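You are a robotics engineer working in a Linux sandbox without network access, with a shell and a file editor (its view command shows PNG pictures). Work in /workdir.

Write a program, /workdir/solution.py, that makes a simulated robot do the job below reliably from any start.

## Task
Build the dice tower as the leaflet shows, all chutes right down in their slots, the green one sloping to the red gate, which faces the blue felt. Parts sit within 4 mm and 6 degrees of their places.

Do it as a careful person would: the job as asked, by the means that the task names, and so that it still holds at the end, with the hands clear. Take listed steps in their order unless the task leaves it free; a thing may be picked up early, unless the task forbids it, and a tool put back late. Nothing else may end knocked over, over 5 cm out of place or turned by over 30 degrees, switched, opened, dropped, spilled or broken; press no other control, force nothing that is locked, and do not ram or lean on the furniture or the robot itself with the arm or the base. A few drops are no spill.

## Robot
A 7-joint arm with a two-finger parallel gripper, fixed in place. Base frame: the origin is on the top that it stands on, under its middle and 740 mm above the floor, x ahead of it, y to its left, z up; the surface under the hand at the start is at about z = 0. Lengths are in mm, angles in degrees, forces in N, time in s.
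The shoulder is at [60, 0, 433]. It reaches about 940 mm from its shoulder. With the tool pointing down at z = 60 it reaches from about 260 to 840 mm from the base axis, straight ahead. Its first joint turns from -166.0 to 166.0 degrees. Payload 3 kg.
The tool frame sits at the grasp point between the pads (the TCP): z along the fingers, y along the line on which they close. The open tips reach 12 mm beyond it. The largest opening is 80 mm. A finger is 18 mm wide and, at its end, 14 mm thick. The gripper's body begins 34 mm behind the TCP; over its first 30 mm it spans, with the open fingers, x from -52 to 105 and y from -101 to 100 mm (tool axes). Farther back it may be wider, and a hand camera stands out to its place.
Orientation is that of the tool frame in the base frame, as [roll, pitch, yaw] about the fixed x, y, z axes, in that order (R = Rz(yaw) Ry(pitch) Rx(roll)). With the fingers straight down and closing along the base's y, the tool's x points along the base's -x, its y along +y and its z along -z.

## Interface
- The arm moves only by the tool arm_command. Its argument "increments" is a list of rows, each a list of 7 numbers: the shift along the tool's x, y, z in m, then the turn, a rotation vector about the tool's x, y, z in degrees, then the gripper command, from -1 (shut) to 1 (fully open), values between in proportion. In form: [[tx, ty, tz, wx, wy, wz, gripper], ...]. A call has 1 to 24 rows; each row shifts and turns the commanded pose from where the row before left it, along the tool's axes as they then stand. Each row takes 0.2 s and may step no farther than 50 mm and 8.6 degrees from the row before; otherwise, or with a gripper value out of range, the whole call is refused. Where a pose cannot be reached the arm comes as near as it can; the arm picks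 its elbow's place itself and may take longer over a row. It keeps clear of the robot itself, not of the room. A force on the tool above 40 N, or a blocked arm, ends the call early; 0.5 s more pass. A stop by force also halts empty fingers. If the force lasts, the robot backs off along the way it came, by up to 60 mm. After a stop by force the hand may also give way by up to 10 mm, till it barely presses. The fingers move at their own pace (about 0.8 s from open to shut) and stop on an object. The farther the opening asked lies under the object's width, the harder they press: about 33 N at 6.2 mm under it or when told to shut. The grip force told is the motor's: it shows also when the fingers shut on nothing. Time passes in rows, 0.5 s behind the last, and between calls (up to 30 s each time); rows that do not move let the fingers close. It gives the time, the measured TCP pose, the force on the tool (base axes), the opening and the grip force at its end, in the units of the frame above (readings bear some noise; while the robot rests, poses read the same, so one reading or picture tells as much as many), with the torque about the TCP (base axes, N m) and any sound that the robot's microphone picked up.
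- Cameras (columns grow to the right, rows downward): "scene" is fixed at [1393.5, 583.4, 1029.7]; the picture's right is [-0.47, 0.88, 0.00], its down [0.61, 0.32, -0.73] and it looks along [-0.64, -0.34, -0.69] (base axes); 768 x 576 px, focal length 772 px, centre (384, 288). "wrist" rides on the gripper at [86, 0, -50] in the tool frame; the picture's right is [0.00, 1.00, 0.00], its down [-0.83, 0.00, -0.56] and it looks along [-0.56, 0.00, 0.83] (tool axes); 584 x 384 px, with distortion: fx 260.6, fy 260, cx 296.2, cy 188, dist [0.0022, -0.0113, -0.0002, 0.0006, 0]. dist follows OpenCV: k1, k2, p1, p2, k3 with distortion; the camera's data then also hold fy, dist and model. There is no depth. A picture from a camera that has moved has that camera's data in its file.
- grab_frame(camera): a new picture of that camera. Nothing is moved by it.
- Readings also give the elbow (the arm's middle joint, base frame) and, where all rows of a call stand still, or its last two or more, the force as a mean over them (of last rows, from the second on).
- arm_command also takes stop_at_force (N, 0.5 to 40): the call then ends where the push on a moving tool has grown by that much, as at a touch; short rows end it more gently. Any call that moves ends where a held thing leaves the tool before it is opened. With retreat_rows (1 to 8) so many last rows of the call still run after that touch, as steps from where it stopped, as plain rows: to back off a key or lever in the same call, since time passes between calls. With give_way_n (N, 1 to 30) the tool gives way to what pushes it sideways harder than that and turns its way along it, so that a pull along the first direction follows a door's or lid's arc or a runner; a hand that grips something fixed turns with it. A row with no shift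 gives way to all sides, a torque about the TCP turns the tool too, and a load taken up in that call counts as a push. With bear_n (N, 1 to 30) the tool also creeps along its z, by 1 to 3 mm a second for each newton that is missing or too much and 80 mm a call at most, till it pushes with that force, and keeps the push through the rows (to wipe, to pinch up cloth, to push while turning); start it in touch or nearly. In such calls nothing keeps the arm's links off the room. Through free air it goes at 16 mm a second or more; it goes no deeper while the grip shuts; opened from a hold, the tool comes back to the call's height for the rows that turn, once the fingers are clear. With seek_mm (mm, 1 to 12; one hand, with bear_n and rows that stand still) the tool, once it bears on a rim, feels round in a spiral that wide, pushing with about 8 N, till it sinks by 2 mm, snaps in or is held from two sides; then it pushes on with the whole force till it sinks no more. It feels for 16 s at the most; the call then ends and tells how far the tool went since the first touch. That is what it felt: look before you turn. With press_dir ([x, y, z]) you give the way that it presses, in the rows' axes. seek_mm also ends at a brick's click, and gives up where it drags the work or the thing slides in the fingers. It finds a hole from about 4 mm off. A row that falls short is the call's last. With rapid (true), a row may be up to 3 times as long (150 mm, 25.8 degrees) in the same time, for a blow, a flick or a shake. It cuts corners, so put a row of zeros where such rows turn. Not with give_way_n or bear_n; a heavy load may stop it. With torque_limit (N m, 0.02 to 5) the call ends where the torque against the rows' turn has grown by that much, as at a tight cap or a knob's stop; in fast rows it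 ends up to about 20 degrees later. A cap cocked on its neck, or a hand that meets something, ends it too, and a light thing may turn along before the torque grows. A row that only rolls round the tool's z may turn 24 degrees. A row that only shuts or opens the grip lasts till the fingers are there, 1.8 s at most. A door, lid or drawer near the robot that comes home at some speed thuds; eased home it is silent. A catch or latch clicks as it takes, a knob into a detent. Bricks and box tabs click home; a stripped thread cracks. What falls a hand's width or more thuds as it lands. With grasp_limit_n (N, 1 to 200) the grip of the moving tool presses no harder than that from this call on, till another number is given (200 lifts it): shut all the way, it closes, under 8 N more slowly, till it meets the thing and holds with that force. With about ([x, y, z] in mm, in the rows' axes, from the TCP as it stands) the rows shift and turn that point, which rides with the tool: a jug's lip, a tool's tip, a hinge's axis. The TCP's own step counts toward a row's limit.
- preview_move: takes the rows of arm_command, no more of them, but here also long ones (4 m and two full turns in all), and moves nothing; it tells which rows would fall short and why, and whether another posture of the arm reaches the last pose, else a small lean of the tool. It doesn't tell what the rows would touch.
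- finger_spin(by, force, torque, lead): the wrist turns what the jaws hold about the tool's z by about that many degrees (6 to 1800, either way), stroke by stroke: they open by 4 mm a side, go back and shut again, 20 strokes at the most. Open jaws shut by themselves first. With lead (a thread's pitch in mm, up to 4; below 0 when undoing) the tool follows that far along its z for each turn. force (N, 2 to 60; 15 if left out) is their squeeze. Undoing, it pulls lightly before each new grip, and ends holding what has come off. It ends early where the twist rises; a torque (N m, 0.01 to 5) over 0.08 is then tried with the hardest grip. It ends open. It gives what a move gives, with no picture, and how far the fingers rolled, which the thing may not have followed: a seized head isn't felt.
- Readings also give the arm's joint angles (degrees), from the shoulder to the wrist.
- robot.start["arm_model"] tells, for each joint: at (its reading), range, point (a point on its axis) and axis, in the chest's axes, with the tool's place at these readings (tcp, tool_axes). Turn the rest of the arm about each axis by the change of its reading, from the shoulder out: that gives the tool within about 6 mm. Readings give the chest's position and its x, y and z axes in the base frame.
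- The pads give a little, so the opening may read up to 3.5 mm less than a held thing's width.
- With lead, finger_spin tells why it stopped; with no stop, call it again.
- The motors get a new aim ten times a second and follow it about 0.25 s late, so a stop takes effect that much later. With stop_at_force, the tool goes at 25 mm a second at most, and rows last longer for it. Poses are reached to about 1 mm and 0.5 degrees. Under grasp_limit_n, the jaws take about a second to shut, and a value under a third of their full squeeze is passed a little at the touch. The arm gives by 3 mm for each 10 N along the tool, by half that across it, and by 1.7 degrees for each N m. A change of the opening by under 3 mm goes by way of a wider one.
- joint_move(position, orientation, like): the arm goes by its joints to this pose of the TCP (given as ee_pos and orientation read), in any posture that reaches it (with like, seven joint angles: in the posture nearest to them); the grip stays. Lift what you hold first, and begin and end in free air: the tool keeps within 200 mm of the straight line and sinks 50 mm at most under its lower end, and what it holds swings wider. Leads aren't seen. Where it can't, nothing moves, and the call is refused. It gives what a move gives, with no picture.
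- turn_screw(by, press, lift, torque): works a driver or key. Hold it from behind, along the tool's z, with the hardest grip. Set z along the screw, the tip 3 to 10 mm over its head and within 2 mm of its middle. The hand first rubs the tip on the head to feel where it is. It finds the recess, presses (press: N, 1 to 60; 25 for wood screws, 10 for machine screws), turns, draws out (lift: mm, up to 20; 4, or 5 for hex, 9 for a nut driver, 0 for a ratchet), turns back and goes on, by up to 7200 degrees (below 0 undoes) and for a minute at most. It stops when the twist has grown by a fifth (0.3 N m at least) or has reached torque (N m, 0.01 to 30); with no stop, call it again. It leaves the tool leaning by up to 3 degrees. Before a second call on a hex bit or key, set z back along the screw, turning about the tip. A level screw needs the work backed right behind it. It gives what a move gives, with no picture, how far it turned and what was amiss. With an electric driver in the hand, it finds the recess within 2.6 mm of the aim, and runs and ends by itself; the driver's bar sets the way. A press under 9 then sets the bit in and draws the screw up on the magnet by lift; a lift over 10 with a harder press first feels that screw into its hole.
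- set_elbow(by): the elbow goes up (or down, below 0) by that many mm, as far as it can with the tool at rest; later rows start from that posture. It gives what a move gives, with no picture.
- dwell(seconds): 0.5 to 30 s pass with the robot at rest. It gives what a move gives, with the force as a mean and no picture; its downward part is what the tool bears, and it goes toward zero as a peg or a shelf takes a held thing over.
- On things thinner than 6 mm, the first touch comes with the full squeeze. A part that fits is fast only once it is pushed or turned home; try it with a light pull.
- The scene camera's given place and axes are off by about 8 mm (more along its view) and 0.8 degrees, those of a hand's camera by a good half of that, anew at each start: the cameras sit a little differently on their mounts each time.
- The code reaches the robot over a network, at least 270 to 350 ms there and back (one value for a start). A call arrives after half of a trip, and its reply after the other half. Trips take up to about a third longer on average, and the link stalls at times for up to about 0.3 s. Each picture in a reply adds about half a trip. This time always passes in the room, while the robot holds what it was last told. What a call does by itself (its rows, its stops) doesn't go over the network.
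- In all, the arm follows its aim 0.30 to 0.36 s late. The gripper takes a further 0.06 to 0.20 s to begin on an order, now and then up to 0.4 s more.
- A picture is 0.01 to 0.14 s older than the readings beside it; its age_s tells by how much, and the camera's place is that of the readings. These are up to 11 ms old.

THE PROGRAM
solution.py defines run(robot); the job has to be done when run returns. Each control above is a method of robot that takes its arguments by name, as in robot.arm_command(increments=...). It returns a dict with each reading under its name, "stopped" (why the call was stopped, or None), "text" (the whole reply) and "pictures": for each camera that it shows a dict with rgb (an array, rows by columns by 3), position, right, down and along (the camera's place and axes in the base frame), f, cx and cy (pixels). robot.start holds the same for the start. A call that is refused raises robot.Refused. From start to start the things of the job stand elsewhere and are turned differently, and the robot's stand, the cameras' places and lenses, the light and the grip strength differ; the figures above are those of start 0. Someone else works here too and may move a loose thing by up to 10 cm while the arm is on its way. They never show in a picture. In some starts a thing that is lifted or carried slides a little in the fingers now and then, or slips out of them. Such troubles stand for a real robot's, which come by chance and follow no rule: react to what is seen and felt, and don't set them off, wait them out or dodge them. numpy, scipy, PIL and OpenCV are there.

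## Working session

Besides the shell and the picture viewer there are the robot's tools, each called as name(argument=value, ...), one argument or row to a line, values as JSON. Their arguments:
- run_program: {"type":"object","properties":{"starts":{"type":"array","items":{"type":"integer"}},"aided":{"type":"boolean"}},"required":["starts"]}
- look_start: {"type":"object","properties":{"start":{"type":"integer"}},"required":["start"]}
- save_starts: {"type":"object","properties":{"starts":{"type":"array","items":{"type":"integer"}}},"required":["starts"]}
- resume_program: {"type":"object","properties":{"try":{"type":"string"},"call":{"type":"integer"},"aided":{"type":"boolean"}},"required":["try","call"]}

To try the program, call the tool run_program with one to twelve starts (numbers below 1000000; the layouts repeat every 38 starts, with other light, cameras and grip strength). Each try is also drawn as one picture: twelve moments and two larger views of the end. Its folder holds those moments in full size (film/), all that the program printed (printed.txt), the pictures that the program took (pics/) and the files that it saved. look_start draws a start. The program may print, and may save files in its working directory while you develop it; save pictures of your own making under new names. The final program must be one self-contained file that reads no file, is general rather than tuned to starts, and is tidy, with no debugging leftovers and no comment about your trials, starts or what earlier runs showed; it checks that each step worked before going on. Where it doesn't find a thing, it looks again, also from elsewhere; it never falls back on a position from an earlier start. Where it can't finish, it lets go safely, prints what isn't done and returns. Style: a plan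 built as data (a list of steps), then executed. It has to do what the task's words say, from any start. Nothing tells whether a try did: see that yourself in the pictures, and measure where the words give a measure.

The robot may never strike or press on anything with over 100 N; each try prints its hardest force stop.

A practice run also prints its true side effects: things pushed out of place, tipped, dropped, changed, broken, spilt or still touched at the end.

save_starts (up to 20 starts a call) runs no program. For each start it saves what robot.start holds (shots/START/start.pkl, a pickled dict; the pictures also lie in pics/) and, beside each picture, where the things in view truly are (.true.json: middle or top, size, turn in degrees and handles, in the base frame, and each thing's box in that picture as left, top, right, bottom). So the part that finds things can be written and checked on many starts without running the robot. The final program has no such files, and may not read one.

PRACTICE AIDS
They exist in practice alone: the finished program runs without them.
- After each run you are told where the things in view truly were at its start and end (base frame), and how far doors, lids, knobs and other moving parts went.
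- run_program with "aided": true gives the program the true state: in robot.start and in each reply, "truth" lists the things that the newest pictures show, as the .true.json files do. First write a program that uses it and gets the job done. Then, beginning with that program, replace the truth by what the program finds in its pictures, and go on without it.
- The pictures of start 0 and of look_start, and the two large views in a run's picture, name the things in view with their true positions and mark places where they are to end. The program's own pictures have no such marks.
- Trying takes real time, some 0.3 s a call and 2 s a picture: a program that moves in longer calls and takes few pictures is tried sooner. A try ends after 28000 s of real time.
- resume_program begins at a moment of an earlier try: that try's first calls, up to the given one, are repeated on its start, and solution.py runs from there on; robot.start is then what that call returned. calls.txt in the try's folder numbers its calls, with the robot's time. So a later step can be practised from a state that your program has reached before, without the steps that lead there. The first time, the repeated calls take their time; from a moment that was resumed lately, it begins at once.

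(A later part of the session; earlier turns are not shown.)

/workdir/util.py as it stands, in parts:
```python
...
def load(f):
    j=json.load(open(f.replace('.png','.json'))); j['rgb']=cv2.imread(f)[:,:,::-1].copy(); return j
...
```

View /workdir/v/a.jpg

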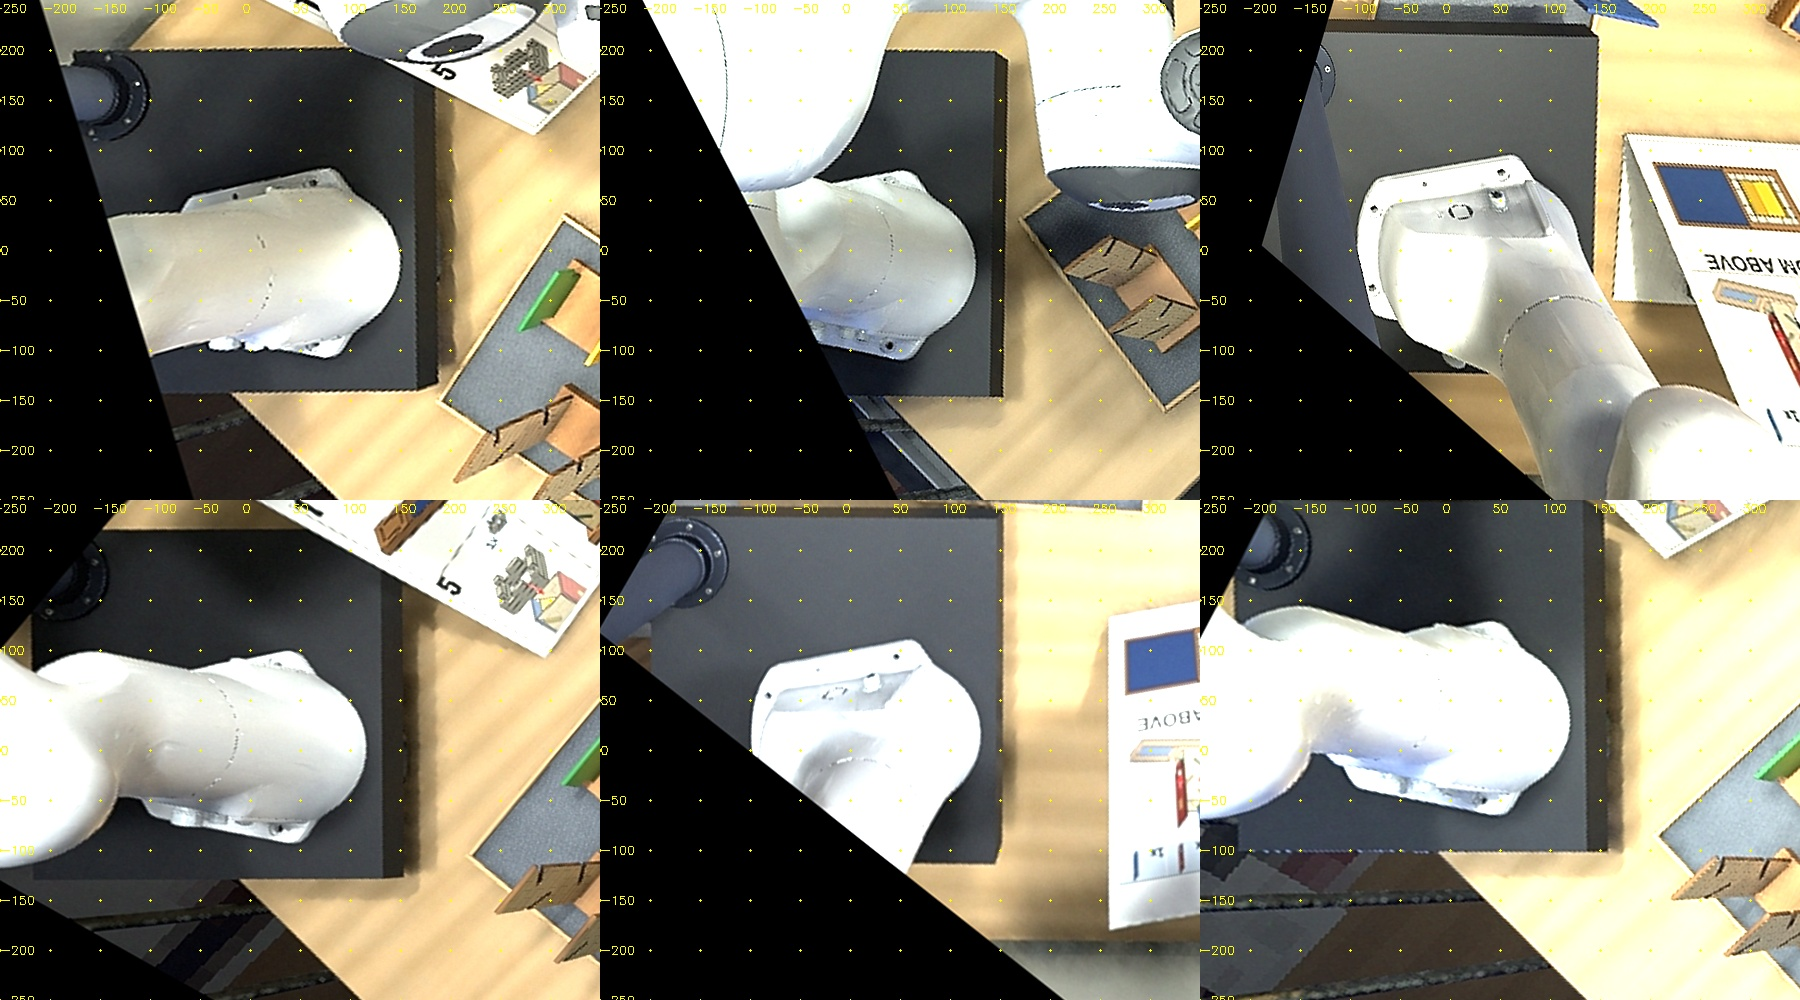

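```bash
cd /workdir; mkdir -p src; cat > src/a_geom.py <<'E'
"""Builds the dice tower: side walls, three chutes, end walls, crown.

Lengths are in mm, angles in degrees, forces in N. Poses are 4 x 4 matrices in the base frame.
"""
import itertools
from collections import namedtuple

import cv2
import numpy as np
from scipy.spatial.transform import Rotation

# ------------------------------------------------------------------------------------ poses

X, Y, Z = np.eye(3)


def shift(x=0.0, y=0.0, z=0.0):
    pose = np.eye(4)
    pose[:3, 3] = x, y, z
    return pose


def spin(axis, angle):
    """Rotation matrices about a coordinate axis (0, 1 or 2), for any array of angles."""
    angle = np.radians(angle)
    out = np.zeros(np.shape(angle) + (3, 3))
    i, j = (axis + 1) % 3, (axis + 2) % 3
    out[..., axis, axis] = 1
    out[..., i, i] = out[..., j, j] = np.cos(angle)
    out[..., j, i] = np.sin(angle)
    out[..., i, j] = -np.sin(angle)
    return out


def frame(rotation, position=(0, 0, 0)):
    pose = np.eye(4)
    pose[:3, :3], pose[:3, 3] = rotation, position
    return pose


def rx(angle):
    return frame(spin(0, angle))


def ry(angle):
    return frame(spin(1, angle))


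def rz(angle):
    return frame(spin(2, angle))


def inv(pose):
    return frame(pose[:3, :3].T, -pose[:3, :3].T @ pose[:3, 3])


def apply(pose, points):
    return np.asarray(points, float) @ pose[:3, :3].T + pose[:3, 3]


def twist(vector):
    """The pose of a shift (first three numbers) and a rotation vector (last three)."""
    return frame(Rotation.from_rotvec(vector[3:], degrees=True).as_matrix(), vector[:3])


def untwist(pose):
    return np.r_[pose[:3, 3], Rotation.from_matrix(pose[:3, :3]).as_rotvec(degrees=True)]


def gap(a, b):
    """Distance and angle between two poses."""
    d = untwist(inv(a) @ b)
    return np.linalg.norm(d[:3]), np.linalg.norm(d[3:])


def between(a, b, share):
    return a @ twist(untwist(inv(a) @ b) * share)


def heading(vector):
    return np.degrees(np.arctan2(vector[1], vector[0]))


def wrap(angle):
    return (angle + 180) % 360 - 180


def unit(vector):
    return vector / np.maximum(np.linalg.norm(vector, axis=-1, keepdims=True), 1e-9)


E
cat > src/b_kin.py <<'E'
# ---------------------------------------------------------------------------------- the arm

SHOULDER = np.array([60.0, 0.0, 433.0])
UPPER_ARM = np.array([82.5, 0.0, 316.0])
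FOREARM = np.array([-82.5, 0.0, 384.0])
WRIST_TO_TCP = np.array([-88.0, 0.0, 207.0])
JOINT_AXES = (2, 1, 2, 1, 2, 1, 2)
LOW = np.array([-164.0, -99, -164, 27, -164, -33, -209])
HIGH = np.array([164.0, 99, 164, 174, 164, 179, 119])

# Balls (x, y, z, radius) that cover the links, each in the frame of its link.
UPPER_BALLS = np.array([[0, 0, 130, 66], [10, 0, 210, 66], [82, 55, 316, 62], [82, -55, 316, 62]], float)
FORE_BALLS = np.array([[-60, 0, 70, 66], [-82, 0, 140, 62], [-82, 45, 215, 52], [-82, 75, 290, 46],
                       [-82, 75, 384, 56], [-82, 0, 384, 58]], float)
WRIST_BALLS = np.array([[-88, 0, 35, 48], [-88, 0, -5, 50], [-88, 0, -45, 48], [-44, 0, 0, 50]], float)
HAND_BALLS = np.array(
    [[0, y, z, r] for y in range(-84, 85, 21) for z, r in ((-53, 19), (-75, 22), (-98, 24))]
    + [[-41, y, z, 13] for y in (-7, 7) for z in (-57, -77)]
    + [[92, 0, -66, 20], [65, 0, -85, 10], [42, 0, -93, 10], [0, 0, -137, 47],
       [-18, -68, -137, 26], [18, -68, -137, 26], [0, 75, -127, 14]], float)


def chain(q):
    """Rotation and origin of the upper arm, forearm, wrist and tool for joint angles (n, 7)."""
    turns = [spin(axis, q[:, i]) for i, axis in enumerate(JOINT_AXES)]
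    upper = turns[0] @ turns[1] @ turns[2]
    fore = upper @ turns[3]
    wrist = fore @ turns[4] @ turns[5]
    elbow_at = SHOULDER + upper @ UPPER_ARM
    wrist_at = elbow_at + fore @ FOREARM
    return ((upper, np.broadcast_to(SHOULDER, elbow_at.shape)), (fore @ turns[4], wrist_at),
            (wrist, wrist_at), (wrist @ turns[6], wrist_at + wrist @ WRIST_TO_TCP), (fore, elbow_at))


def tool_pose(q):
    rotation, position = chain(np.array([q], float))[3]
    return frame(rotation[0], position[0])


def postures(pose, step=4.0):
    """Joint angles (n, 7) that reach a tool pose, sampled along the last joint."""
    q7 = np.arange(LOW[6], HIGH[6], step)
    wrist = pose[:3, :3] @ spin(2, -q7)
    back = np.einsum("nji,nj->ni", wrist, SHOULDER - pose[:3, 3] + wrist @ WRIST_TO_TCP)
    a, b = np.linalg.norm(UPPER_ARM), np.linalg.norm(FOREARM)
    cosine = ((back ** 2).sum(1) - a * a - b * b) / (2 * a * b)
    bend = np.degrees(np.arctan2(UPPER_ARM[0], UPPER_ARM[2]) - np.arctan2(FOREARM[0], FOREARM[2]))
    q4 = bend + np.degrees(np.arccos(np.clip(cosine, -1, 1)))
    u = -FOREARM - spin(1, -q4) @ UPPER_ARM
    sine = -back[:, 1] / u[:, 0]
    keep = (np.abs(cosine) < 1) & (np.abs(sine) < 1)
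    q7, q4, wrist, back, u, sine = (v[keep] for v in (q7, q4, wrist, back, u, sine))
    found = []
    for q5 in (np.degrees(np.arcsin(sine)), wrap(180 - np.degrees(np.arcsin(sine)))):
        q6 = np.degrees(np.arctan2(u[:, 0] * np.cos(np.radians(q5)), u[:, 2]) - np.arctan2(back[:, 0], back[:, 2]))
        q6 = wrap(q6 - 73) + 73
        upper = wrist @ spin(1, -q6) @ spin(2, -q5) @ spin(1, -q4)
        q1 = np.degrees(np.arctan2(upper[:, 1, 2], upper[:, 0, 2]))
        q2 = np.degrees(np.arccos(np.clip(upper[:, 2, 2], -1, 1)))
        q3 = np.degrees(np.arctan2(upper[:, 2, 1], -upper[:, 2, 0]))
        found.append(np.stack([q1, q2, q3, q4, q5, q6, q7], 1))
        found.append(np.stack([wrap(q1 + 180), -q2, wrap(q3 + 180), q4, q5, q6, q7], 1))
    found = np.concatenate(found)
    return found[joint_room(found) > 0]


def joint_room(q):
    return np.minimum(q - LOW, HIGH - q).min(-1)


def track(q, pose, rounds=6):
    """Moves postures (n, 7) to a nearby tool pose by the least joint motion; also tells which arrive."""
    q = np.array(q, float)
    for _ in range(rounds):
        rotation, at = np.broadcast_to(np.eye(3), (len(q), 3, 3)), np.broadcast_to(SHOULDER, (len(q), 3))
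        axes, points = [], []
        for i, axis in enumerate(JOINT_AXES):
            axes.append(rotation[:, :, axis])
            points.append(at)
            rotation = rotation @ spin(axis, q[:, i])
            at = at + rotation @ {2: UPPER_ARM, 3: FOREARM, 5: WRIST_TO_TCP}.get(i, np.zeros(3))
        axes, points = np.stack(axes, 2), np.stack(points, 2)
        jacobian = np.concatenate([np.cross(axes, at[:, :, None] - points, axis=1) / 300, axes], 1)
        miss = np.concatenate([(pose[:3, 3] - at) / 300,
                               Rotation.from_matrix(pose[:3, :3] @ rotation.transpose(0, 2, 1)).as_rotvec()], 1)
        if np.abs(miss).max() < 1e-3:
            break
        gain = np.linalg.solve(jacobian @ jacobian.transpose(0, 2, 1) + 1e-4 * np.eye(6), miss[..., None])
        q += np.clip(np.degrees((jacobian.transpose(0, 2, 1) @ gain)[..., 0]), -20, 20)
    return q, np.abs(miss).max(1) < 4e-3


def place_balls(link, balls):
    rotation, at = link
    return np.einsum("nij,kj->nki", rotation, balls[:, :3]) + at[:, None]


def box_clearance(centres, radii, boxes):
    """Least distance of balls (n, k, 3) from boxes, each a pose and half sizes."""
    least = np.full(len(centres), 500.0)
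    for pose, half in boxes:
        beyond = np.abs((centres - pose[:3, 3]) @ pose[:3, :3]) - half
        distance = np.linalg.norm(np.maximum(beyond, 0), axis=2) + np.minimum(beyond.max(2), 0)
        least = np.minimum(least, (distance - radii).min(1))
    return least


E
cat src/a_geom.py src/b_kin.py > k.py; python3 - <<'E'
from k import *
import pickle,json
np.set_printoptions(precision=1,suppress=True,linewidth=200)
for s in (0,3):
    d=pickle.load(open(f'shots/{s}/start.pkl','rb'))
    T=tool_pose(d['arm_model']['at']); print(T[:3,3],d['ee_pos'])
    Q=postures(T); print(len(Q),max(gap(tool_pose(q),T)[0] for q in Q))
# does the robot follow least joint motion?
logs=[([46.1,-27.4,2.5,149.5,1.4,57.8,47.5],[79.0,-44.7,-36.3,158.1,-9.9,61.6,-87.7]),([79.0,-44.7,-36.3,158.1,-9.9,61.6,-87.7],[88.2,-23.8,-51.4,167.6,-5.6,32.0,-99.2]),([88.2,-23.8,-51.4,167.6,-5.6,32.0,-99.2],[114.3,8.6,-66.2,143.0,36.8,41.3,-125.5]),([114.3,8.6,-66.2,143.0,36.8,41.3,-125.5],[99.9,27.0,-54.4,123.4,48.9,53.9,-130.3]),([99.9,27.0,-54.4,123.4,48.9,53.9,-130.3],[88.0,38.7,-45.1,122.7,61.6,49.7,-145.0]),([28.9,43.1,-8.7,111.1,4.5,45.5,-12.1],[25.4,40.3,-17.5,121.0,37.5,26.3,37.1]),([-91.9,-66.4,56.3,157.2,50.7,80.1,-122.5],[-98.8,-55.7,84.9,163.1,73.9,58.9,-128.8]),([39.1,-37.9,-39.8,152.7,-34.2,73.4,-27.6],[43.3,13.9,-44.5,161.1,-4.1,17.9,-47.1])]
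for a,b in logs:
    A,B=tool_pose(a),tool_pose(b); q=np.array([a])
    for t in np.linspace(0,1,20): q,ok=track(q,between(A,B,t))
    print(q[0],np.array(b))
for s in range(38):
    L=json.load(open(f'shots/{s}/pics/000_scene.true.json'))['things']
    b=[t for t in L if t['name']=='tower base'][0]
    T=shift(*b['centre'][:2],8)@rz(b['yaw'])@shift(-55)
    out=[]
    for (x,z,sg) in((-.5,49.7,-1),(6.3,102.7,1),(-6,144.2,-1)):
        for roll in(90,-90):
            P=T@shift(x,0,z)@ry(sg*45)@shift(0,0,25)@ry(180)@rz(roll)
            Q=postures(P); el=chain(Q)[4][1][:,2] if len(Q) else []
            Q=Q[el>450] if len(Q) else Q
            out.append(joint_room(Q).max() if len(Q) else -1)
    print(s,round(np.hypot(T[0,3]-60,T[1,3])),round(wrap(b['yaw']-heading(T[:3,3]-SHOULDER))),np.array(out))
E
```

```text
[256.1 386.8 364. ] [256.1, 386.8, 364.0]
45 6.629024818318272e-13
[ 350.8 -335.3  273.1] [350.8, -335.4, 273.1]
48 2.818768795854666e-12
[ 78.5 -44.5 -35.9 158.1  -9.4  61.5 -88.1] [ 79.  -44.7 -36.3 158.1  -9.9  61.6 -87.7]
[ 89.  -24.2 -52.5 167.6  -6.8  32.1 -98.4] [ 88.2 -23.8 -51.4 167.6  -5.6  32.  -99.2]
[ 113.6    8.4  -65.5  143.    36.5   41.2 -125.3] [ 114.3    8.6  -66.2  143.    36.8   41.3 -125.5]
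[ 100.    27.1  -54.5  123.4   49.    54.  -130.4] [  99.9   27.   -54.4  123.4   48.9   53.9 -130.3]
[  88.    38.7  -45.1  122.7   61.6   49.7 -145. ] [  88.    38.7  -45.1  122.7   61.6   49.7 -145. ]
[ 25.2  40.2 -17.3 121.   37.3  26.2  37.2] [ 25.4  40.3 -17.5 121.   37.5  26.3  37.1]
[ -98.8  -56.    84.9  163.1   74.    59.1 -128.9] [ -98.8  -55.7   84.9  163.1   73.9   58.9 -128.8]
[ 45.4  14.4 -46.  161.1  -1.8  17.9 -48.7] [ 43.3  13.9 -44.5 161.1  -4.1  17.9 -47.1]
0 558 -162 [34.  34.  16.  20.8 44.3 43.8]
1 471 93 [51.9 22.9 46.4 46.4 46.7 28. ]
2 449 11 [ 1.7  1.6 48.7 56.6 13.  11.7]
3 561 -132 [40.6 40.6 31.1 47.6 51.4 51.4]
4 436 -38 [33.7 31.5 36.5 60.9 30.1 30.1]
5 451 -83 [44.9 44.  24.  47.8 38.4 38.4]
6 556 -148 [37.2 37.2 31.5 38.8 47.8 47.8]
7 538 155 [39.2 30.3 28.3 28.3 49.6 32.4]
8 587 -112 [42.5 42.5 32.  57.6 53.9 53.9]
9 571 -102 [47.5 47.5 28.  59.5 59.4 59.4]
10 490 -115 [53.4 52.9 33.7 40.1 60.8 58.7]
11 505 -93 [56.1 56.  27.8 51.6 53.4 52.4]
12 480 -35 [33.8 33.8 36.  55.3 34.4 32.7]
13 454 24 [17.7 17.6 52.  57.1 24.3 21. ]
14 530 83 [55.7 24.  60.  60.4 52.6 30.8]
15 543 -111 [48.6 48.6 32.4 50.  60.4 60.1]
16 451 51 [39.2 36.  58.  59.7 27.6 27.6]
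17 484 76 [47.  28.  54.7 56.4 40.3 35.2]
18 550 122 [44.9 20.  46.8 46.8 56.2 20. ]
19 634 145 [-1. -1. 53. 53. -1. -1.]
20 567 124 [41.9 16.  49.7 49.7 53.1 16. ]
21 452 55 [38.5 28.  56.7 59.1 28.1 27. ]
22 453 -13 [ 4.1  4.1 44.  56.3 14.9 14.9]
23 508 76 [50.6 28.  59.  59.8 44.9 34.3]
24 536 113 [48.9 16.  48.  48.  60.7 16. ]
25 600 -126 [35.7 35.7 35.5 55.2 46.6 46.6]
26 481 -121 [53.  52.  32.  36.2 61.6 59.8]
27 671 -134 [-1.  -1.  33.4 49.8 -1.  -1. ]
28 569 -151 [34.  34.  28.  35.2 44.4 44.4]
29 507 -125 [49.5 49.5 33.7 39.9 61.1 60. ]
30 550 -50 [52.2 51.1 24.  48.8 42.7 42.7]
31 545 -156 [37.6 37.6 20.9 26.7 48.  47.2]
32 505 -73 [49.6 49.6 18.7 60.3 42.7 42.7]
33 499 -173 [43.7 40.2  7.2  7.2 54.3 47.4]
34 577 109 [45.   8.  57.4 57.4 56.6 16. ]
35 427 31 [25.5 25.4 55.7 60.7 24.5 24.7]
36 552 -164 [35.1 35.1 13.8 18.3 45.4 44. ]
37 479 72 [44.4 29.7 55.4 57.  37.5 32.9]
```

```bash
cd /workdir; cat > src/c_plan.py <<'E'
# ------------------------------------------------------------------------- motion planning

TABLE = (shift(0, 0, -500), np.array([3000.0, 3000, 500]))
STAND = [(shift(-30, 45, 50), np.array([175.0, 175, 50])), (shift(-160, 175, 800), np.array([45.0, 45, 800]))]
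COLUMN = (shift(45, 0, 250), np.array([85.0, 75, 250]))
NO_LOAD = np.zeros((0, 4))


def finger_balls(opening):
    return np.array([[0, side * (opening / 2 + out), z, radius] for side in (-1, 1)
                     for out, z, radius in ((7, 2, 10), (14, -14, 11), (18, -28, 11))], float)


def clearance(q, boxes, load=NO_LOAD):
    """Least room between the surroundings and the arm with its load, for postures (n, 7)."""
    upper, fore, wrist, tool, elbow = chain(q)
    hand = np.concatenate([HAND_BALLS, load])
    arm = np.concatenate([place_balls(upper, UPPER_BALLS), place_balls(elbow, ELBOW_BALLS),
                          place_balls(fore, FORE_BALLS)], 1)
    end = np.concatenate([place_balls(wrist, WRIST_BALLS), place_balls(tool, hand)], 1)
    arm_radii = np.r_[UPPER_BALLS[:, 3], ELBOW_BALLS[:, 3], FORE_BALLS[:, 3]]
    end_radii = np.r_[WRIST_BALLS[:, 3], hand[:, 3]]
    fixed = [TABLE] + STAND
    own = np.linalg.norm(end[:, len(WRIST_BALLS):, None] - arm[:, None, :-2], axis=3)
    behind = np.hypot(*(elbow[1] - SHOULDER)[:, :2].T) * (np.einsum(
        "ni,ni->n", (elbow[1] - SHOULDER)[:, :2], (tool[1] - SHOULDER)[:, :2]) < 0)
    return np.min([box_clearance(arm, arm_radii, boxes + fixed),
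                   box_clearance(end, end_radii, boxes + fixed + [COLUMN]),
                   (own - hand[:, 3, None] - arm_radii[:-2]).min((1, 2)) + 15,
                   290 - behind, elbow[1][:, 2] - 330], 0)


def subdivide(path, mm, degrees):
    """The poses along a path at steps no larger than those given, without the first."""
    out = []
    for a, b in zip(path, path[1:]):
        distance, angle = gap(a, b)
        count = max(1, int(np.ceil(max(distance / mm, angle / degrees))))
        out += [between(a, b, (i + 1) / count) for i in range(count)]
    return out


def rate(q, path, boxes, load=NO_LOAD):
    """How comfortably postures (n, 7) at a path's start get along it: 1 is easy, below 0 is not at all."""
    ease = np.ones(len(q))
    for pose in [path[0]] + subdivide(path, 35, 10):
        live = ease > -0.5
        if not live.any():
            break
        q = q.copy()
        moved, arrived = track(q[live], pose)
        arrived &= np.abs(moved - q[live]).max(1) < 30
        q[live] = moved
        here = np.minimum((joint_room(moved) - 3) / 22, (clearance(moved, boxes, load) - 4) / 22)
        ease[live] = np.minimum(ease[live], np.where(arrived, here, -1))
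    return ease


def best_posture(path, boxes, near, load=NO_LOAD, step=4.0):
    """The ease of a path and the posture to begin it in, leaning to postures close to a given one."""
    q = postures(path[0], step)
    if not len(q):
        return -1.0, None
    ease = rate(q, path, boxes, load)
    best = np.argmax(np.where(ease > 0, ease - np.linalg.norm(q - near, axis=1) / 1200, ease - 1))
    return ease[best], q[best]


def leg_room(starts, ends, boxes, load, count=16):
    """Least clearance on straight joint paths; near its ends a path may be as tight as they are."""
    starts, ends = np.broadcast_arrays(np.atleast_2d(starts), np.atleast_2d(ends))
    share = np.linspace(0, 1, count)
    room = np.concatenate([
        clearance((a[:, None] + (b - a)[:, None] * share[:, None]).reshape(-1, 7), boxes, load).reshape(-1, count)
        for a, b in ((starts[i:i + 40], ends[i:i + 40]) for i in range(0, len(starts), 40))])
    return room


def route(start, goal, boxes, load, margin=30.0):
    """Postures that lead from one posture to another by straight joint paths, or None."""
    wanted = np.minimum(margin, clearance(np.array([start, goal]), boxes, load) - 3)
    rng = np.random.default_rng(0)

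    def clear(a, b, need_a, need_b, count):
        share = np.linspace(0, 1, count)
        need = np.minimum(margin, np.minimum(need_a + 150 * share, need_b + 150 * (1 - share)))
        return (leg_room(a, b, boxes, load, count) >= need).all(1)

    if clear(start, goal, *wanted, 60)[0]:
        return [goal]
    for spread in (12, 25, 40, 60):
        vias = start + (goal - start) * rng.uniform(0, 1, (240, 1)) + rng.normal(0, spread, (240, 7))
        vias = vias[joint_room(vias) > 5]
        vias = vias[clearance(vias, boxes, load) > margin]
        if not len(vias):
            continue
        out, back = vias[clear(start, vias, wanted[0], margin, 14)], vias[clear(vias, goal, margin, wanted[1], 14)]
        pairs = sorted(itertools.product(out, back), key=lambda p: sum(
            np.linalg.norm(d) for d in (p[0] - start, 1.3 * (p[1] - p[0]), goal - p[1])))
        for a, b in pairs[:40]:
            if (clear(start, a, wanted[0], margin, 50)[0] and clear(a, b, margin, margin, 50)[0]
                    and clear(b, goal, margin, wanted[1], 50)[0]):
                return [a, goal] if np.array_equal(a, b) else [a, b, goal]
    return None


def short_legs(start, goal):
    """Splits a straight joint path till the tool stays close to a straight line on each piece."""
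    share = np.linspace(0, 1, 15)[:, None]
    at = chain(start + (goal - start) * share)[3][1]
    bow = np.linalg.norm(at - at[0] - (at[-1] - at[0]) * share, axis=1).max()
    if bow < 130 and at[:, 2].min() > min(at[0, 2], at[-1, 2]) - 25:
        return [goal]
    middle = (start + goal) / 2
    return short_legs(start, middle) + short_legs(middle, goal)


E
python3 - <<'E'
import re
s=open('/workdir/src/b_kin.py').read()
a=s.index('FORE_BALLS'); b=s.index('WRIST_BALLS')
s=s[:a]+'''ELBOW_BALLS = np.array([[-60, 0, 70, 64], [-82, 0, 140, 60]], float)
FORE_BALLS = np.array([[0, 40, -170, 50], [0, 78, -90, 42], [0, 75, 0, 54], [0, 0, 0, 56]], float)
'''+s[b:]
s=s.replace('"""Rotation and origin of the upper arm, forearm, wrist and tool for joint angles (n, 7)."""','"""Rotation and origin of the upper arm, forearm, wrist, tool and elbow for joint angles (n, 7)."""')
open('/workdir/src/b_kin.py','w').write(s)
E
cat > src/f_hand.py <<'E'
# --------------------------------------------------------------------------- robot controls


class Trouble(Exception):
    """A step did not work out."""


class Hand:
    """The robot's controls in terms of tool poses; keeps the commanded pose and the last readings."""

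    def __init__(self, robot):
        self.robot = robot
        self.jaws = 1.0
        self.note(robot.start)
        self.aim = self.pose

    def note(self, reply):
        self.reply = reply
        self.pose = frame(Rotation.from_euler("xyz", reply["orientation"], degrees=True).as_matrix(), reply["ee_pos"])
        self.q = np.array(reply["joint angles"], float)
        self.force = np.array(reply["ft_force"], float)
        self.torque = np.array(reply["wrist_torque"], float)
        self.opening = reply["grip_width"]
        return reply

    def move(self, *path, mm=30.0, degrees=7.0, rest=0, **options):
        """Follows straight lines through poses; returns why it was stopped, or None."""
        poses = subdivide([self.aim, *path], mm, degrees)
        poses += [poses[-1]] * rest
        while poses:
            batch, poses = poses[:24], poses[24:]
            steps = [untwist(inv(a) @ b) for a, b in zip([self.aim] + batch, batch)]
            rows = [[*(step[:3] / 1000).tolist(), *step[3:].tolist(), self.jaws] for step in steps]
            self.note(self.robot.arm_command(increments=rows, **options))
            self.aim = self.pose if self.reply["stopped"] else batch[-1]
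            if self.reply["stopped"]:
                return self.reply["stopped"]
        return None

    def rest(self, seconds=0.5):
        self.note(self.robot.dwell(seconds=seconds))

    def set_jaws(self, opening, **options):
        self.jaws = float(np.clip(opening / 40 - 1, -1, 1))
        self.move(self.aim, rest=3, **options)

    def hop(self, q):
        """Goes straight by the joints to a posture."""
        for leg in short_legs(self.q, q):
            pose = tool_pose(leg)
            angles = Rotation.from_matrix(pose[:3, :3]).as_euler("xyz", degrees=True)
            try:
                self.note(self.robot.joint_move(position=pose[:3, 3].tolist(), orientation=angles.tolist(),
                                                like=leg.tolist()))
            except self.robot.Refused as refusal:
                raise Trouble(f"the arm found no way ({refusal})")
            self.aim = self.pose if self.reply["stopped"] else pose
            if self.reply["stopped"]:
                raise Trouble(f"the arm was stopped ({self.reply['stopped']})")


E
cat > exp1.py <<'E'
import pickle
np.set_printoptions(precision=2,suppress=True,linewidth=200)
MOUNT=frame(Rotation.from_matrix(np.array([[0,1,0],[-.8274,0,-.5616],[-.5616,0,.8274]]).T).as_matrix(),(86,0,-50))
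def view(tgt,az,el,d):
    return shift(*tgt)@rz(az)@ry(el-55.83)@ry(180)@frame(MOUNT[:3,:3])@shift(0,0,-d)@inv(MOUNT)
def run(robot):
    H=Hand(robot); log=[]
    T={}
    for t in robot.start['truth']: T.setdefault(t['name'],[]).append(t)
    boxes=[(shift(*t['centre'])@rz(t['yaw']),np.array(t['size'])/2) for t in robot.start['truth']]
    boxes.append((shift(470,20,133)@rz(180),np.array([230,110,133.])))
    def go(P,load=finger_balls(80),path=()):
        e,q=best_posture([P,*path],boxes,H.q,load)
        if e<0: print('cannot',e); return False
        r=route(H.q,q,boxes,load)
        if r is None: print('no route'); return False
        for v in r: H.hop(v); print('hop',len(r),H.q-v,H.reply['time'])
        return True
    def snap(name,cam='wrist'):
        p=robot.grab_frame(camera=cam)['pictures'][cam]; log.append((name,p,H.pose,H.aim,H.q,H.opening))
        if cam=='wrist':
            C=frame(Rotation.from_matrix(np.array([p['right'],p['down'],p['along']]).T).as_matrix(),p['position'])@inv(MOUNT)
            print(name,'read-aim',untwist(inv(H.aim)@H.pose),'cam-aim',untwist(inv(H.aim)@C),H.force,H.torque)
    H.move(shift(0,0,80)@H.aim)
    b=shift(439,334,28)@rz(63)@shift(-55)
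    for az,el,d in((63,70,120),(-27,70,130),(153,70,130),(108,45,150),(18,90,120),(-72,56,160),(200,56,160)):
        if go(view(b[:3,3],az,el,d)): snap('base0'); H.rest(.5); snap('base')
    for dx in(.3,.3,.3,-.3,-.3,1,-2,10,-30):
        H.move(H.aim@shift(dx)); print(dx,untwist(inv(H.aim)@H.pose),H.force); H.rest(.5); print('   ',untwist(inv(H.aim)@H.pose),H.force,H.torque); H.rest(2); snap('step')
    for n,tg,az,el,d in(('red',(207,402,100),265,35,220),('red',(207,402,70),230,35,220),('blue',(201,332,100),85,40,230),('blue',(201,332,100),130,40,230),('crown',(89,366,30),-173,75,150),('crown',(89,366,30),97,56,150),('crown',(89,366,30),7,45,150),('tray',(150,360,30),90,70,380)):
        if go(view(tg,az,el,d)): H.rest(.5); snap(n)
    pickle.dump(log,open('log.pkl','wb'))
E
cat src/a_geom.py src/b_kin.py src/c_plan.py src/f_hand.py exp1.py > solution.py
```

```text
(no output)
```

run_program(
  starts=[13],
  aided=true,
)

```text
start 13: the program ran to its end; ended at 157 s after 95 calls; force stops 0; side effects: none; picture: runs/007_start13/film.png
truly, at the start (base frame, mm): tower base middle [439.0, 334.0, 14.0], turned 63.0 degrees; long chute middle [737.0, 238.0, 42.0], turned -173.0 degrees; short chute middle [728.0, 308.0, 29.0], turned -173.0 degrees; short chute middle [719.0, 377.0, 29.0], turned -173.0 degrees; slotted side wall middle [828.0, 391.0, 95.0], turned -173.0 degrees; slotted side wall middle [837.0, 322.0, 95.0], turned 7.0 degrees; blue end wall middle [201.0, 332.0, 95.0], turned 175.0 degrees; red gate wall middle [207.0, 402.0, 95.0], turned 175.0 degrees; tower crown middle [89.0, 366.0, 23.0], turned -173.0 degrees; tower wall tray middle [147.0, 341.0, 13.0], turned 175.0 degrees
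truly, at the end (base frame, mm): tower base middle [439.0, 334.0, 14.0], turned 63.0 degrees; long chute middle [737.0, 238.0, 42.0], turned -173.0 degrees; short chute middle [728.0, 308.0, 29.0], turned -173.0 degrees; short chute middle [719.0, 377.0, 29.0], turned -173.0 degrees; slotted side wall middle [828.0, 391.0, 95.0], turned -173.0 degrees; slotted side wall middle [837.0, 322.0, 95.0], turned 7.0 degrees; blue end wall middle [201.0, 332.0, 95.0], turned 175.0 degrees; red gate wall middle [207.0, 402.0, 95.0], turned 175.0 degrees; tower crown middle [74.0, 302.0, 23.0], turned -170.0 degrees; tower wall tray middle [147.0, 341.0, 13.0], turned 175.0 degrees
.51 -0.1  -0.27 -0.  ] [-0.5  0.7 -0.6]
    [-0.35  0.18 -0.51 -0.1  -0.27 -0.  ] [-0.7 -0.3 -0.6] [ 0.05 -0.03  0.02]
step read-aim [-0.35  0.18 -0.51 -0.1  -0.27 -0.  ] cam-aim [-0.57  0.12 -0.64 -0.07 -0.19  0.04] [ 0.7  0.1 -0.7] [0.01 0.01 0.02]
10 [-0.11 -0.46 -0.18 -0.1  -0.27 -0.  ] [ 0.2  0.2 -0.2]
    [ 0.11 -0.48 -0.38 -0.1  -0.27 -0.  ] [-0.7  0.4 -0.7] [ 0.01  0.01 -0.01]
step read-aim [ 0.11 -0.48 -0.38 -0.1  -0.27 -0.  ] cam-aim [-0.   -0.57 -0.74 -0.08 -0.21  0.02] [ 0.5  1.4 -0.4] [-0.02 -0.01 -0.01]
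-30 [-0.26 -0.36 -0.17 -0.   -0.07  0.1 ] [-0.3 -0.2  1. ]
    [-0.23 -0.46 -0.07 -0.   -0.07  0.1 ] [ 0.1 -0.2 -0.4] [-0.01  0.   -0.02]
step read-aim [-0.23 -0.46 -0.07 -0.   -0.07  0.1 ] cam-aim [-0.46 -0.52 -0.43 -0.05 -0.01  0.14] [-0.1 -1.3  1. ] [-0.01 -0.02 -0.02]
hop 1 [-0.3   0.28  0.35 -0.03 -0.36  0.2   0.4 ] 103.8
red read-aim [-0.09 -0.14  0.19 -0.09  0.03  0.28] cam-aim [-0.02 -0.84  0.16 -0.14 -0.03  0.3 ] [-0.3  0.3  0.5] [-0.02  0.02 -0.03]
hop 1 [-0.45  0.19  0.48  0.06 -0.36  0.06  0.2 ] 107.4
red read-aim [-0.14 -0.07 -0.    0.1   0.03 -0.  ] cam-aim [-0.47 -0.37 -0.14  0.06  0.    0.05] [-0.3 -1.  -0.6] [ 0.01 -0.01  0.03]
hop 1 [  1.11   2.01   1.53   1.75 -10.16  -0.85  12.2 ] 115.8
blue read-aim [ 0.58 -0.31 -0.05 -0.1   0.03  0.  ] cam-aim [ 0.81  0.   -0.41  0.06 -0.01  0.01] [-0.6 -0.1  0.9] [-0.01  0.05  0.02]
hop 2 [ 1.15 -0.69 -1.15  0.02  0.33  0.54  0.19] 120.8
hop 2 [ 3.3   1.53 -3.4   0.34 -1.36 -1.77  1.  ] 122.8
blue read-aim [-0.21  0.27 -0.24  0.23  0.03  0.1 ] cam-aim [ 0.    0.51 -0.31  0.31  0.03  0.08] [ 1.6 -0.9 -0.5] [-0.03 -0.01 -0.01]
hop 3 [ 0.96 -0.65 -0.93  0.07  1.04 -0.39 -0.55] 129.2
hop 3 [ 0.91 -1.1  -0.77  0.18  0.8  -1.01 -0.39] 131.3
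hop 3 [ 1.29 -1.49 -1.12  0.    0.59 -1.63  0.  ] 133.2
crown read-aim [ 0.26  0.47  0.01 -0.   -0.07 -0.28] cam-aim [-0.32  0.51 -0.44 -0.05  0.   -0.19] [-0.1  0.6 -0.6] [0.   0.01 0.  ]
cannot -0.0895852283241695
hop 2 [ 0.47 -0.5  -0.5  -0.13  0.99 -0.11 -0.98] 138.5
hop 2 [-2.35 -0.2   3.25  1.19 -5.76 -0.62  6.2 ] 143.8
crown read-aim [-0.02 -0.31 -0.28 -0.08 -0.07  0.1 ] cam-aim [ 0.6  -0.33 -0.86 -0.06 -0.19  0.14] [-0.8  0.5  0.7] [-0.02  0.02  0.02]
hop 3 [-0.18  0.3   0.08  0.11 -0.22 -0.17  0.14] 150.4
hop 3 [ 0.05 -0.46 -0.01  0.05  0.54 -0.16 -0.28] 152.8
hop 3 [-1.06 -2.78  0.32  0.16  1.36 -2.29 -1.3 ] 155.1
tray read-aim [-0.26 -0.2  -0.21 -0.1   0.13  0.  ] cam-aim [ 0.05  0.15 -0.42 -0.08  0.08  0.08] [-0.4  0.3 -0.1] [ 0.    0.01 -0.01]
```

```bash
cd /workdir; head -52 runs/007_start13/printed.txt | cut -c1-170; python3 - <<'E'
from util import *
L=pickle.load(open('runs/007_start13/log.pkl','rb'))
print([(i,l[0]) for i,l in enumerate(L)])
def g(i): return cv2.resize(np.clip(L[i][1]['rgb'][::-1,::-1,::-1]*1.0,0,255).astype(np.uint8),None,fx=1.1,fy=1.1,interpolation=cv2.INTER_CUBIC)
n=len(L)
cv2.imwrite('v/a.jpg',np.vstack([np.hstack([g(n-7),g(n-6),g(n-5)]),np.hstack([g(n-3),g(n-2),g(n-1)])]))
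E
```

```text
hop 1 [ 0.37  0.01 -0.39  0.01  0.53 -0.06 -0.2 ] 4.3
base0 read-aim [ 0.09 -0.19  0.26 -0.05  0.03  0.19] cam-aim [ 0.66 -0.19 -0.11 -0.03 -0.11  0.19] [0.  0.4 0.9] [-0.01  0.01 -0.01]
base read-aim [ 0.4  -0.42 -0.07 -0.05  0.03  0.19] cam-aim [ 0.61 -0.17 -0.22 -0.03 -0.1   0.21] [-0.6  0.1  0.1] [-0.01 -0.03 -0.02]
hop 1 [-0.58  0.07  0.57  0.19 -0.45 -0.5   0.3 ] 9.0
base0 read-aim [ 0.07  0.19  0.15 -0.18 -0.17 -0.1 ] cam-aim [ 0.62 -0.23  0.12 -0.17 -0.24 -0.19] [-0.4 -0.3  1.2] [-0.02  0.01 -0.05]
base read-aim [ 0.12  0.28  0.16 -0.13 -0.17 -0.29] cam-aim [ 0.64 -0.19  0.01 -0.16 -0.25 -0.23] [-1.1 -0.1  0. ] [-0.02  0.02  0.  ]
hop 1 [-1.11 -0.03  0.97 -0.16 -1.51  0.49  1.1 ] 14.8
base0 read-aim [ 0.15  0.17 -0.03  0.1   0.13 -0.  ] cam-aim [-0.06  0.31 -0.16  0.1   0.16  0.14] [ 0.2 -0.8 -0.5] [0.02 0.   0.  ]
base read-aim [0.17 0.03 0.07 0.08 0.13 0.1 ] cam-aim [-0.07  0.25 -0.16  0.11  0.16  0.18] [ 0.4 -0.1  1.2] [ 0.02 -0.04 -0.01]
hop 1 [-1.19  0.21  0.64  0.1  -3.15 -0.35  2.5 ] 20.2
base0 read-aim [-0.06  0.16  0.54  0.12 -0.07  0.1 ] cam-aim [ 0.07  0.23 -0.01  0.19 -0.04  0.04] [0.5 0.1 0.3] [ 0.01 -0.03  0.04]
base read-aim [-0.08  0.16  0.44  0.1   0.03 -0.  ] cam-aim [ 0.07  0.24  0.    0.19 -0.03  0.03] [-0.6 -0.2  0.1] [ 0.03 -0.02  0.04]
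hop 2 [ 0.22 -0.02 -0.3  -0.02 -0.06  0.19  0.24] 26.0
hop 2 [ 0.07 -0.02 -0.06  0.05  0.03 -0.09  0.2 ] 28.1
base0 read-aim [ 0.18  0.34 -0.09 -0.07 -0.07  0.25] cam-aim [ 0.6   0.17 -0.14 -0.03 -0.2   0.21] [-0.6  0.6 -0.1] [ 0.01  0.01 -0.01]
base read-aim [ 0.16  0.31 -0.22 -0.01 -0.07  0.17] cam-aim [ 0.65  0.21 -0.24 -0.04 -0.21  0.18] [-0.5 -0.7 -0.1] [-0.02 -0.01 -0.02]
hop 2 [ 0.17 -0.08 -0.21  0.04  0.33 -0.01 -0.11] 33.8
hop 2 [-1.75 -0.46  1.64  0.47 -1.87 -1.08  1.3 ] 35.6
base0 read-aim [-0.25 -0.94  0.1  -0.2  -0.07 -0.  ] cam-aim [ 0.2  -1.33 -0.51 -0.26 -0.17 -0.07] [-0.1 -0.8 -0.7] [-0.02  0.04  0.02]
base read-aim [-0.03 -0.66 -0.1  -0.2  -0.07 -0.1 ] cam-aim [ 0.27 -1.2  -0.5  -0.25 -0.17 -0.08] [0.  0.  0.9] [ 0.01 -0.01  0.03]
hop 1 [-2.16  0.47  1.85 -0.36 -2.21  0.92  1.5 ] 44.1
base0 read-aim [-0.47 -0.25  0.19 -0.1  -0.27 -0.1 ] cam-aim [-0.69 -0.28  0.06 -0.07 -0.19  0.03] [ 0.5  0.7 -0.1] [0.   0.01 0.  ]
base read-aim [-0.56 -0.28  0.19 -0.1  -0.27 -0.  ] cam-aim [-0.69 -0.29  0.06 -0.08 -0.19  0.03] [ 0.1 -0.1  0.6] [0.01 0.   0.  ]
0.3 [ 0.01  0.25  0.5  -0.1  -0.27 -0.  ] [-0.1 -1.5 -0.2]
    [ 0.04  0.16  0.4  -0.1  -0.27 -0.  ] [ 0.5 -0.1 -0.5] [ 0.01  0.   -0.02]
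step read-aim [ 0.04  0.16  0.5  -0.1  -0.27 -0.  ] cam-aim [-0.12  0.24  0.17 -0.07 -0.19  0.03] [-0.2 -0.8 -0.8] [ 0.02  0.   -0.02]
0.3 [-0.29  0.25  0.5  -0.1  -0.27 -0.  ] [-0.9 -0.8 -1. ]
    [-0.26  0.16  0.5  -0.1  -0.27 -0.  ] [-0.5  0.3  0.2] [ 0.02  0.02 -0.01]
step read-aim [-0.29  0.25  0.5  -0.1  -0.27 -0.  ] cam-aim [-0.43  0.23  0.16 -0.07 -0.2   0.03] [ 0.3 -0.9  0.4] [-0.02 -0.02  0.  ]
0.3 [-0.59  0.25  0.5  -0.1  -0.27 -0.  ] [ 0.4 -0.7  0.2]
    [-0.59  0.25  0.5  -0.1  -0.27 -0.  ] [ 0.  -0.5  0. ] [ 0.    0.05 -0.03]
step read-aim [-0.59  0.25  0.5  -0.1  -0.27 -0.  ] cam-aim [-0.73  0.24  0.15 -0.07 -0.2   0.03] [0.3 1.  0.2] [ 0.    0.02 -0.02]
-0.3 [-0.26  0.16  0.5  -0.1  -0.27 -0.  ] [0.5 0.4 0.9]
    [-0.29  0.25  0.5  -0.1  -0.27 -0.  ] [ 0.3 -0.1 -0.3] [-0.02 -0.03 -0.01]
step read-aim [-0.29  0.25  0.5  -0.1  -0.27 -0.  ] cam-aim [-0.43  0.23  0.16 -0.07 -0.2   0.03] [ 0.  -0.1  0.5] [0.01 0.   0.01]
-0.3 [ 0.04  0.16  0.5  -0.1  -0.27 -0.  ] [-0.4  0.3  0.1]
    [ 0.01  0.25  0.5  -0.1  -0.27 -0.  ] [0.7 0.9 0. ] [ 0.   -0.01  0.02]
step read-aim [ 0.01  0.25  0.5  -0.1  -0.27 -0.  ] cam-aim [-0.13  0.24  0.15 -0.07 -0.2   0.03] [-0.1 -0.1  1.2] [ 0.02 -0.01 -0.04]
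1 [-0.84  0.41 -0.5  -0.1  -0.27 -0.  ] [ 0.5  0.4 -0.3]
    [-0.84  0.41 -0.5  -0.1  -0.27 -0.  ] [ 0.7  0.1 -0.8] [ 0.01 -0.04 -0.02]
step read-aim [-0.8   0.32 -0.5  -0.1  -0.27 -0.  ] cam-aim [-1.28  0.07 -0.94 -0.08 -0.2   0.04] [-0.2  0.1 -0.4] [-0.01  0.01  0.01]
-2 [-0.15 -0.07 -0.51 -0.1  -0.27 -0.  ] [-0.5  0.7 -0.6]
    [-0.35  0.18 -0.51 -0.1  -0.27 -0.  ] [-0.7 -0.3 -0.6] [ 0.05 -0.03  0.02]
step read-aim [-0.35  0.18 -0.51 -0.1  -0.27 -0.  ] cam-aim [-0.57  0.12 -0.64 -0.07 -0.19  0.04] [ 0.7  0.1 -0.7] [0.01 0.01 0.02]
10 [-0.11 -0.46 -0.18 -0.1  -0.27 -0.  ] [ 0.2  0.2 -0.2]
    [ 0.11 -0.48 -0.38 -0.1  -0.27 -0.  ] [-0.7  0.4 -0.7] [ 0.01  0.01 -0.01]
step read-aim [ 0.11 -0.48 -0.38 -0.1  -0.27 -0.  ] cam-aim [-0.   -0.57 -0.74 -0.08 -0.21  0.02] [ 0.5  1.4 -0.4] [-0.02 -0.01 -0.01]
-30 [-0.26 -0.36 -0.17 -0.   -0.07  0.1 ] [-0.3 -0.2  1. ]
    [-0.23 -0.46 -0.07 -0.   -0.07  0.1 ] [ 0.1 -0.2 -0.4] [-0.01  0.   -0.02]
step read-aim [-0.23 -0.46 -0.07 -0.   -0.07  0.1 ] cam-aim [-0.46 -0.52 -0.43 -0.05 -0.01  0.14] [-0.1 -1.3  1. ] [-0.01 -0.02 -0.02]
hop 1 [-0.3   0.28  0.35 -0.03 -0.36  0.2   0.4 ] 103.8
red read-aim [-0.09 -0.14  0.19 -0.09  0.03  0.28] cam-aim [-0.02 -0.84  0.16 -0.14 -0.03  0.3 ] [-0.3  0.3  0.5] [-0.02  0.02 -0.03]
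[(0, 'base0'), (1, 'base'), (2, 'base0'), (3, 'base'), (4, 'base0'), (5, 'base'), (6, 'base0'), (7, 'base'), (8, 'base0'), (9, 'base'), (10, 'base0'), (11, 'base'), (12, 'base0'), (13, 'base'), (14, 'step'), (15, 'step'), (16, 'step'), (17, 'step'), (18, 'step'), (19, 'step'), (20, 'step'), (21, 'step'), (22, 'step'), (23, 'red'), (24, 'red'), (25, 'blue'), (26, 'blue'), (27, 'crown'), (28, 'crown'), (29, 'tray')]
```

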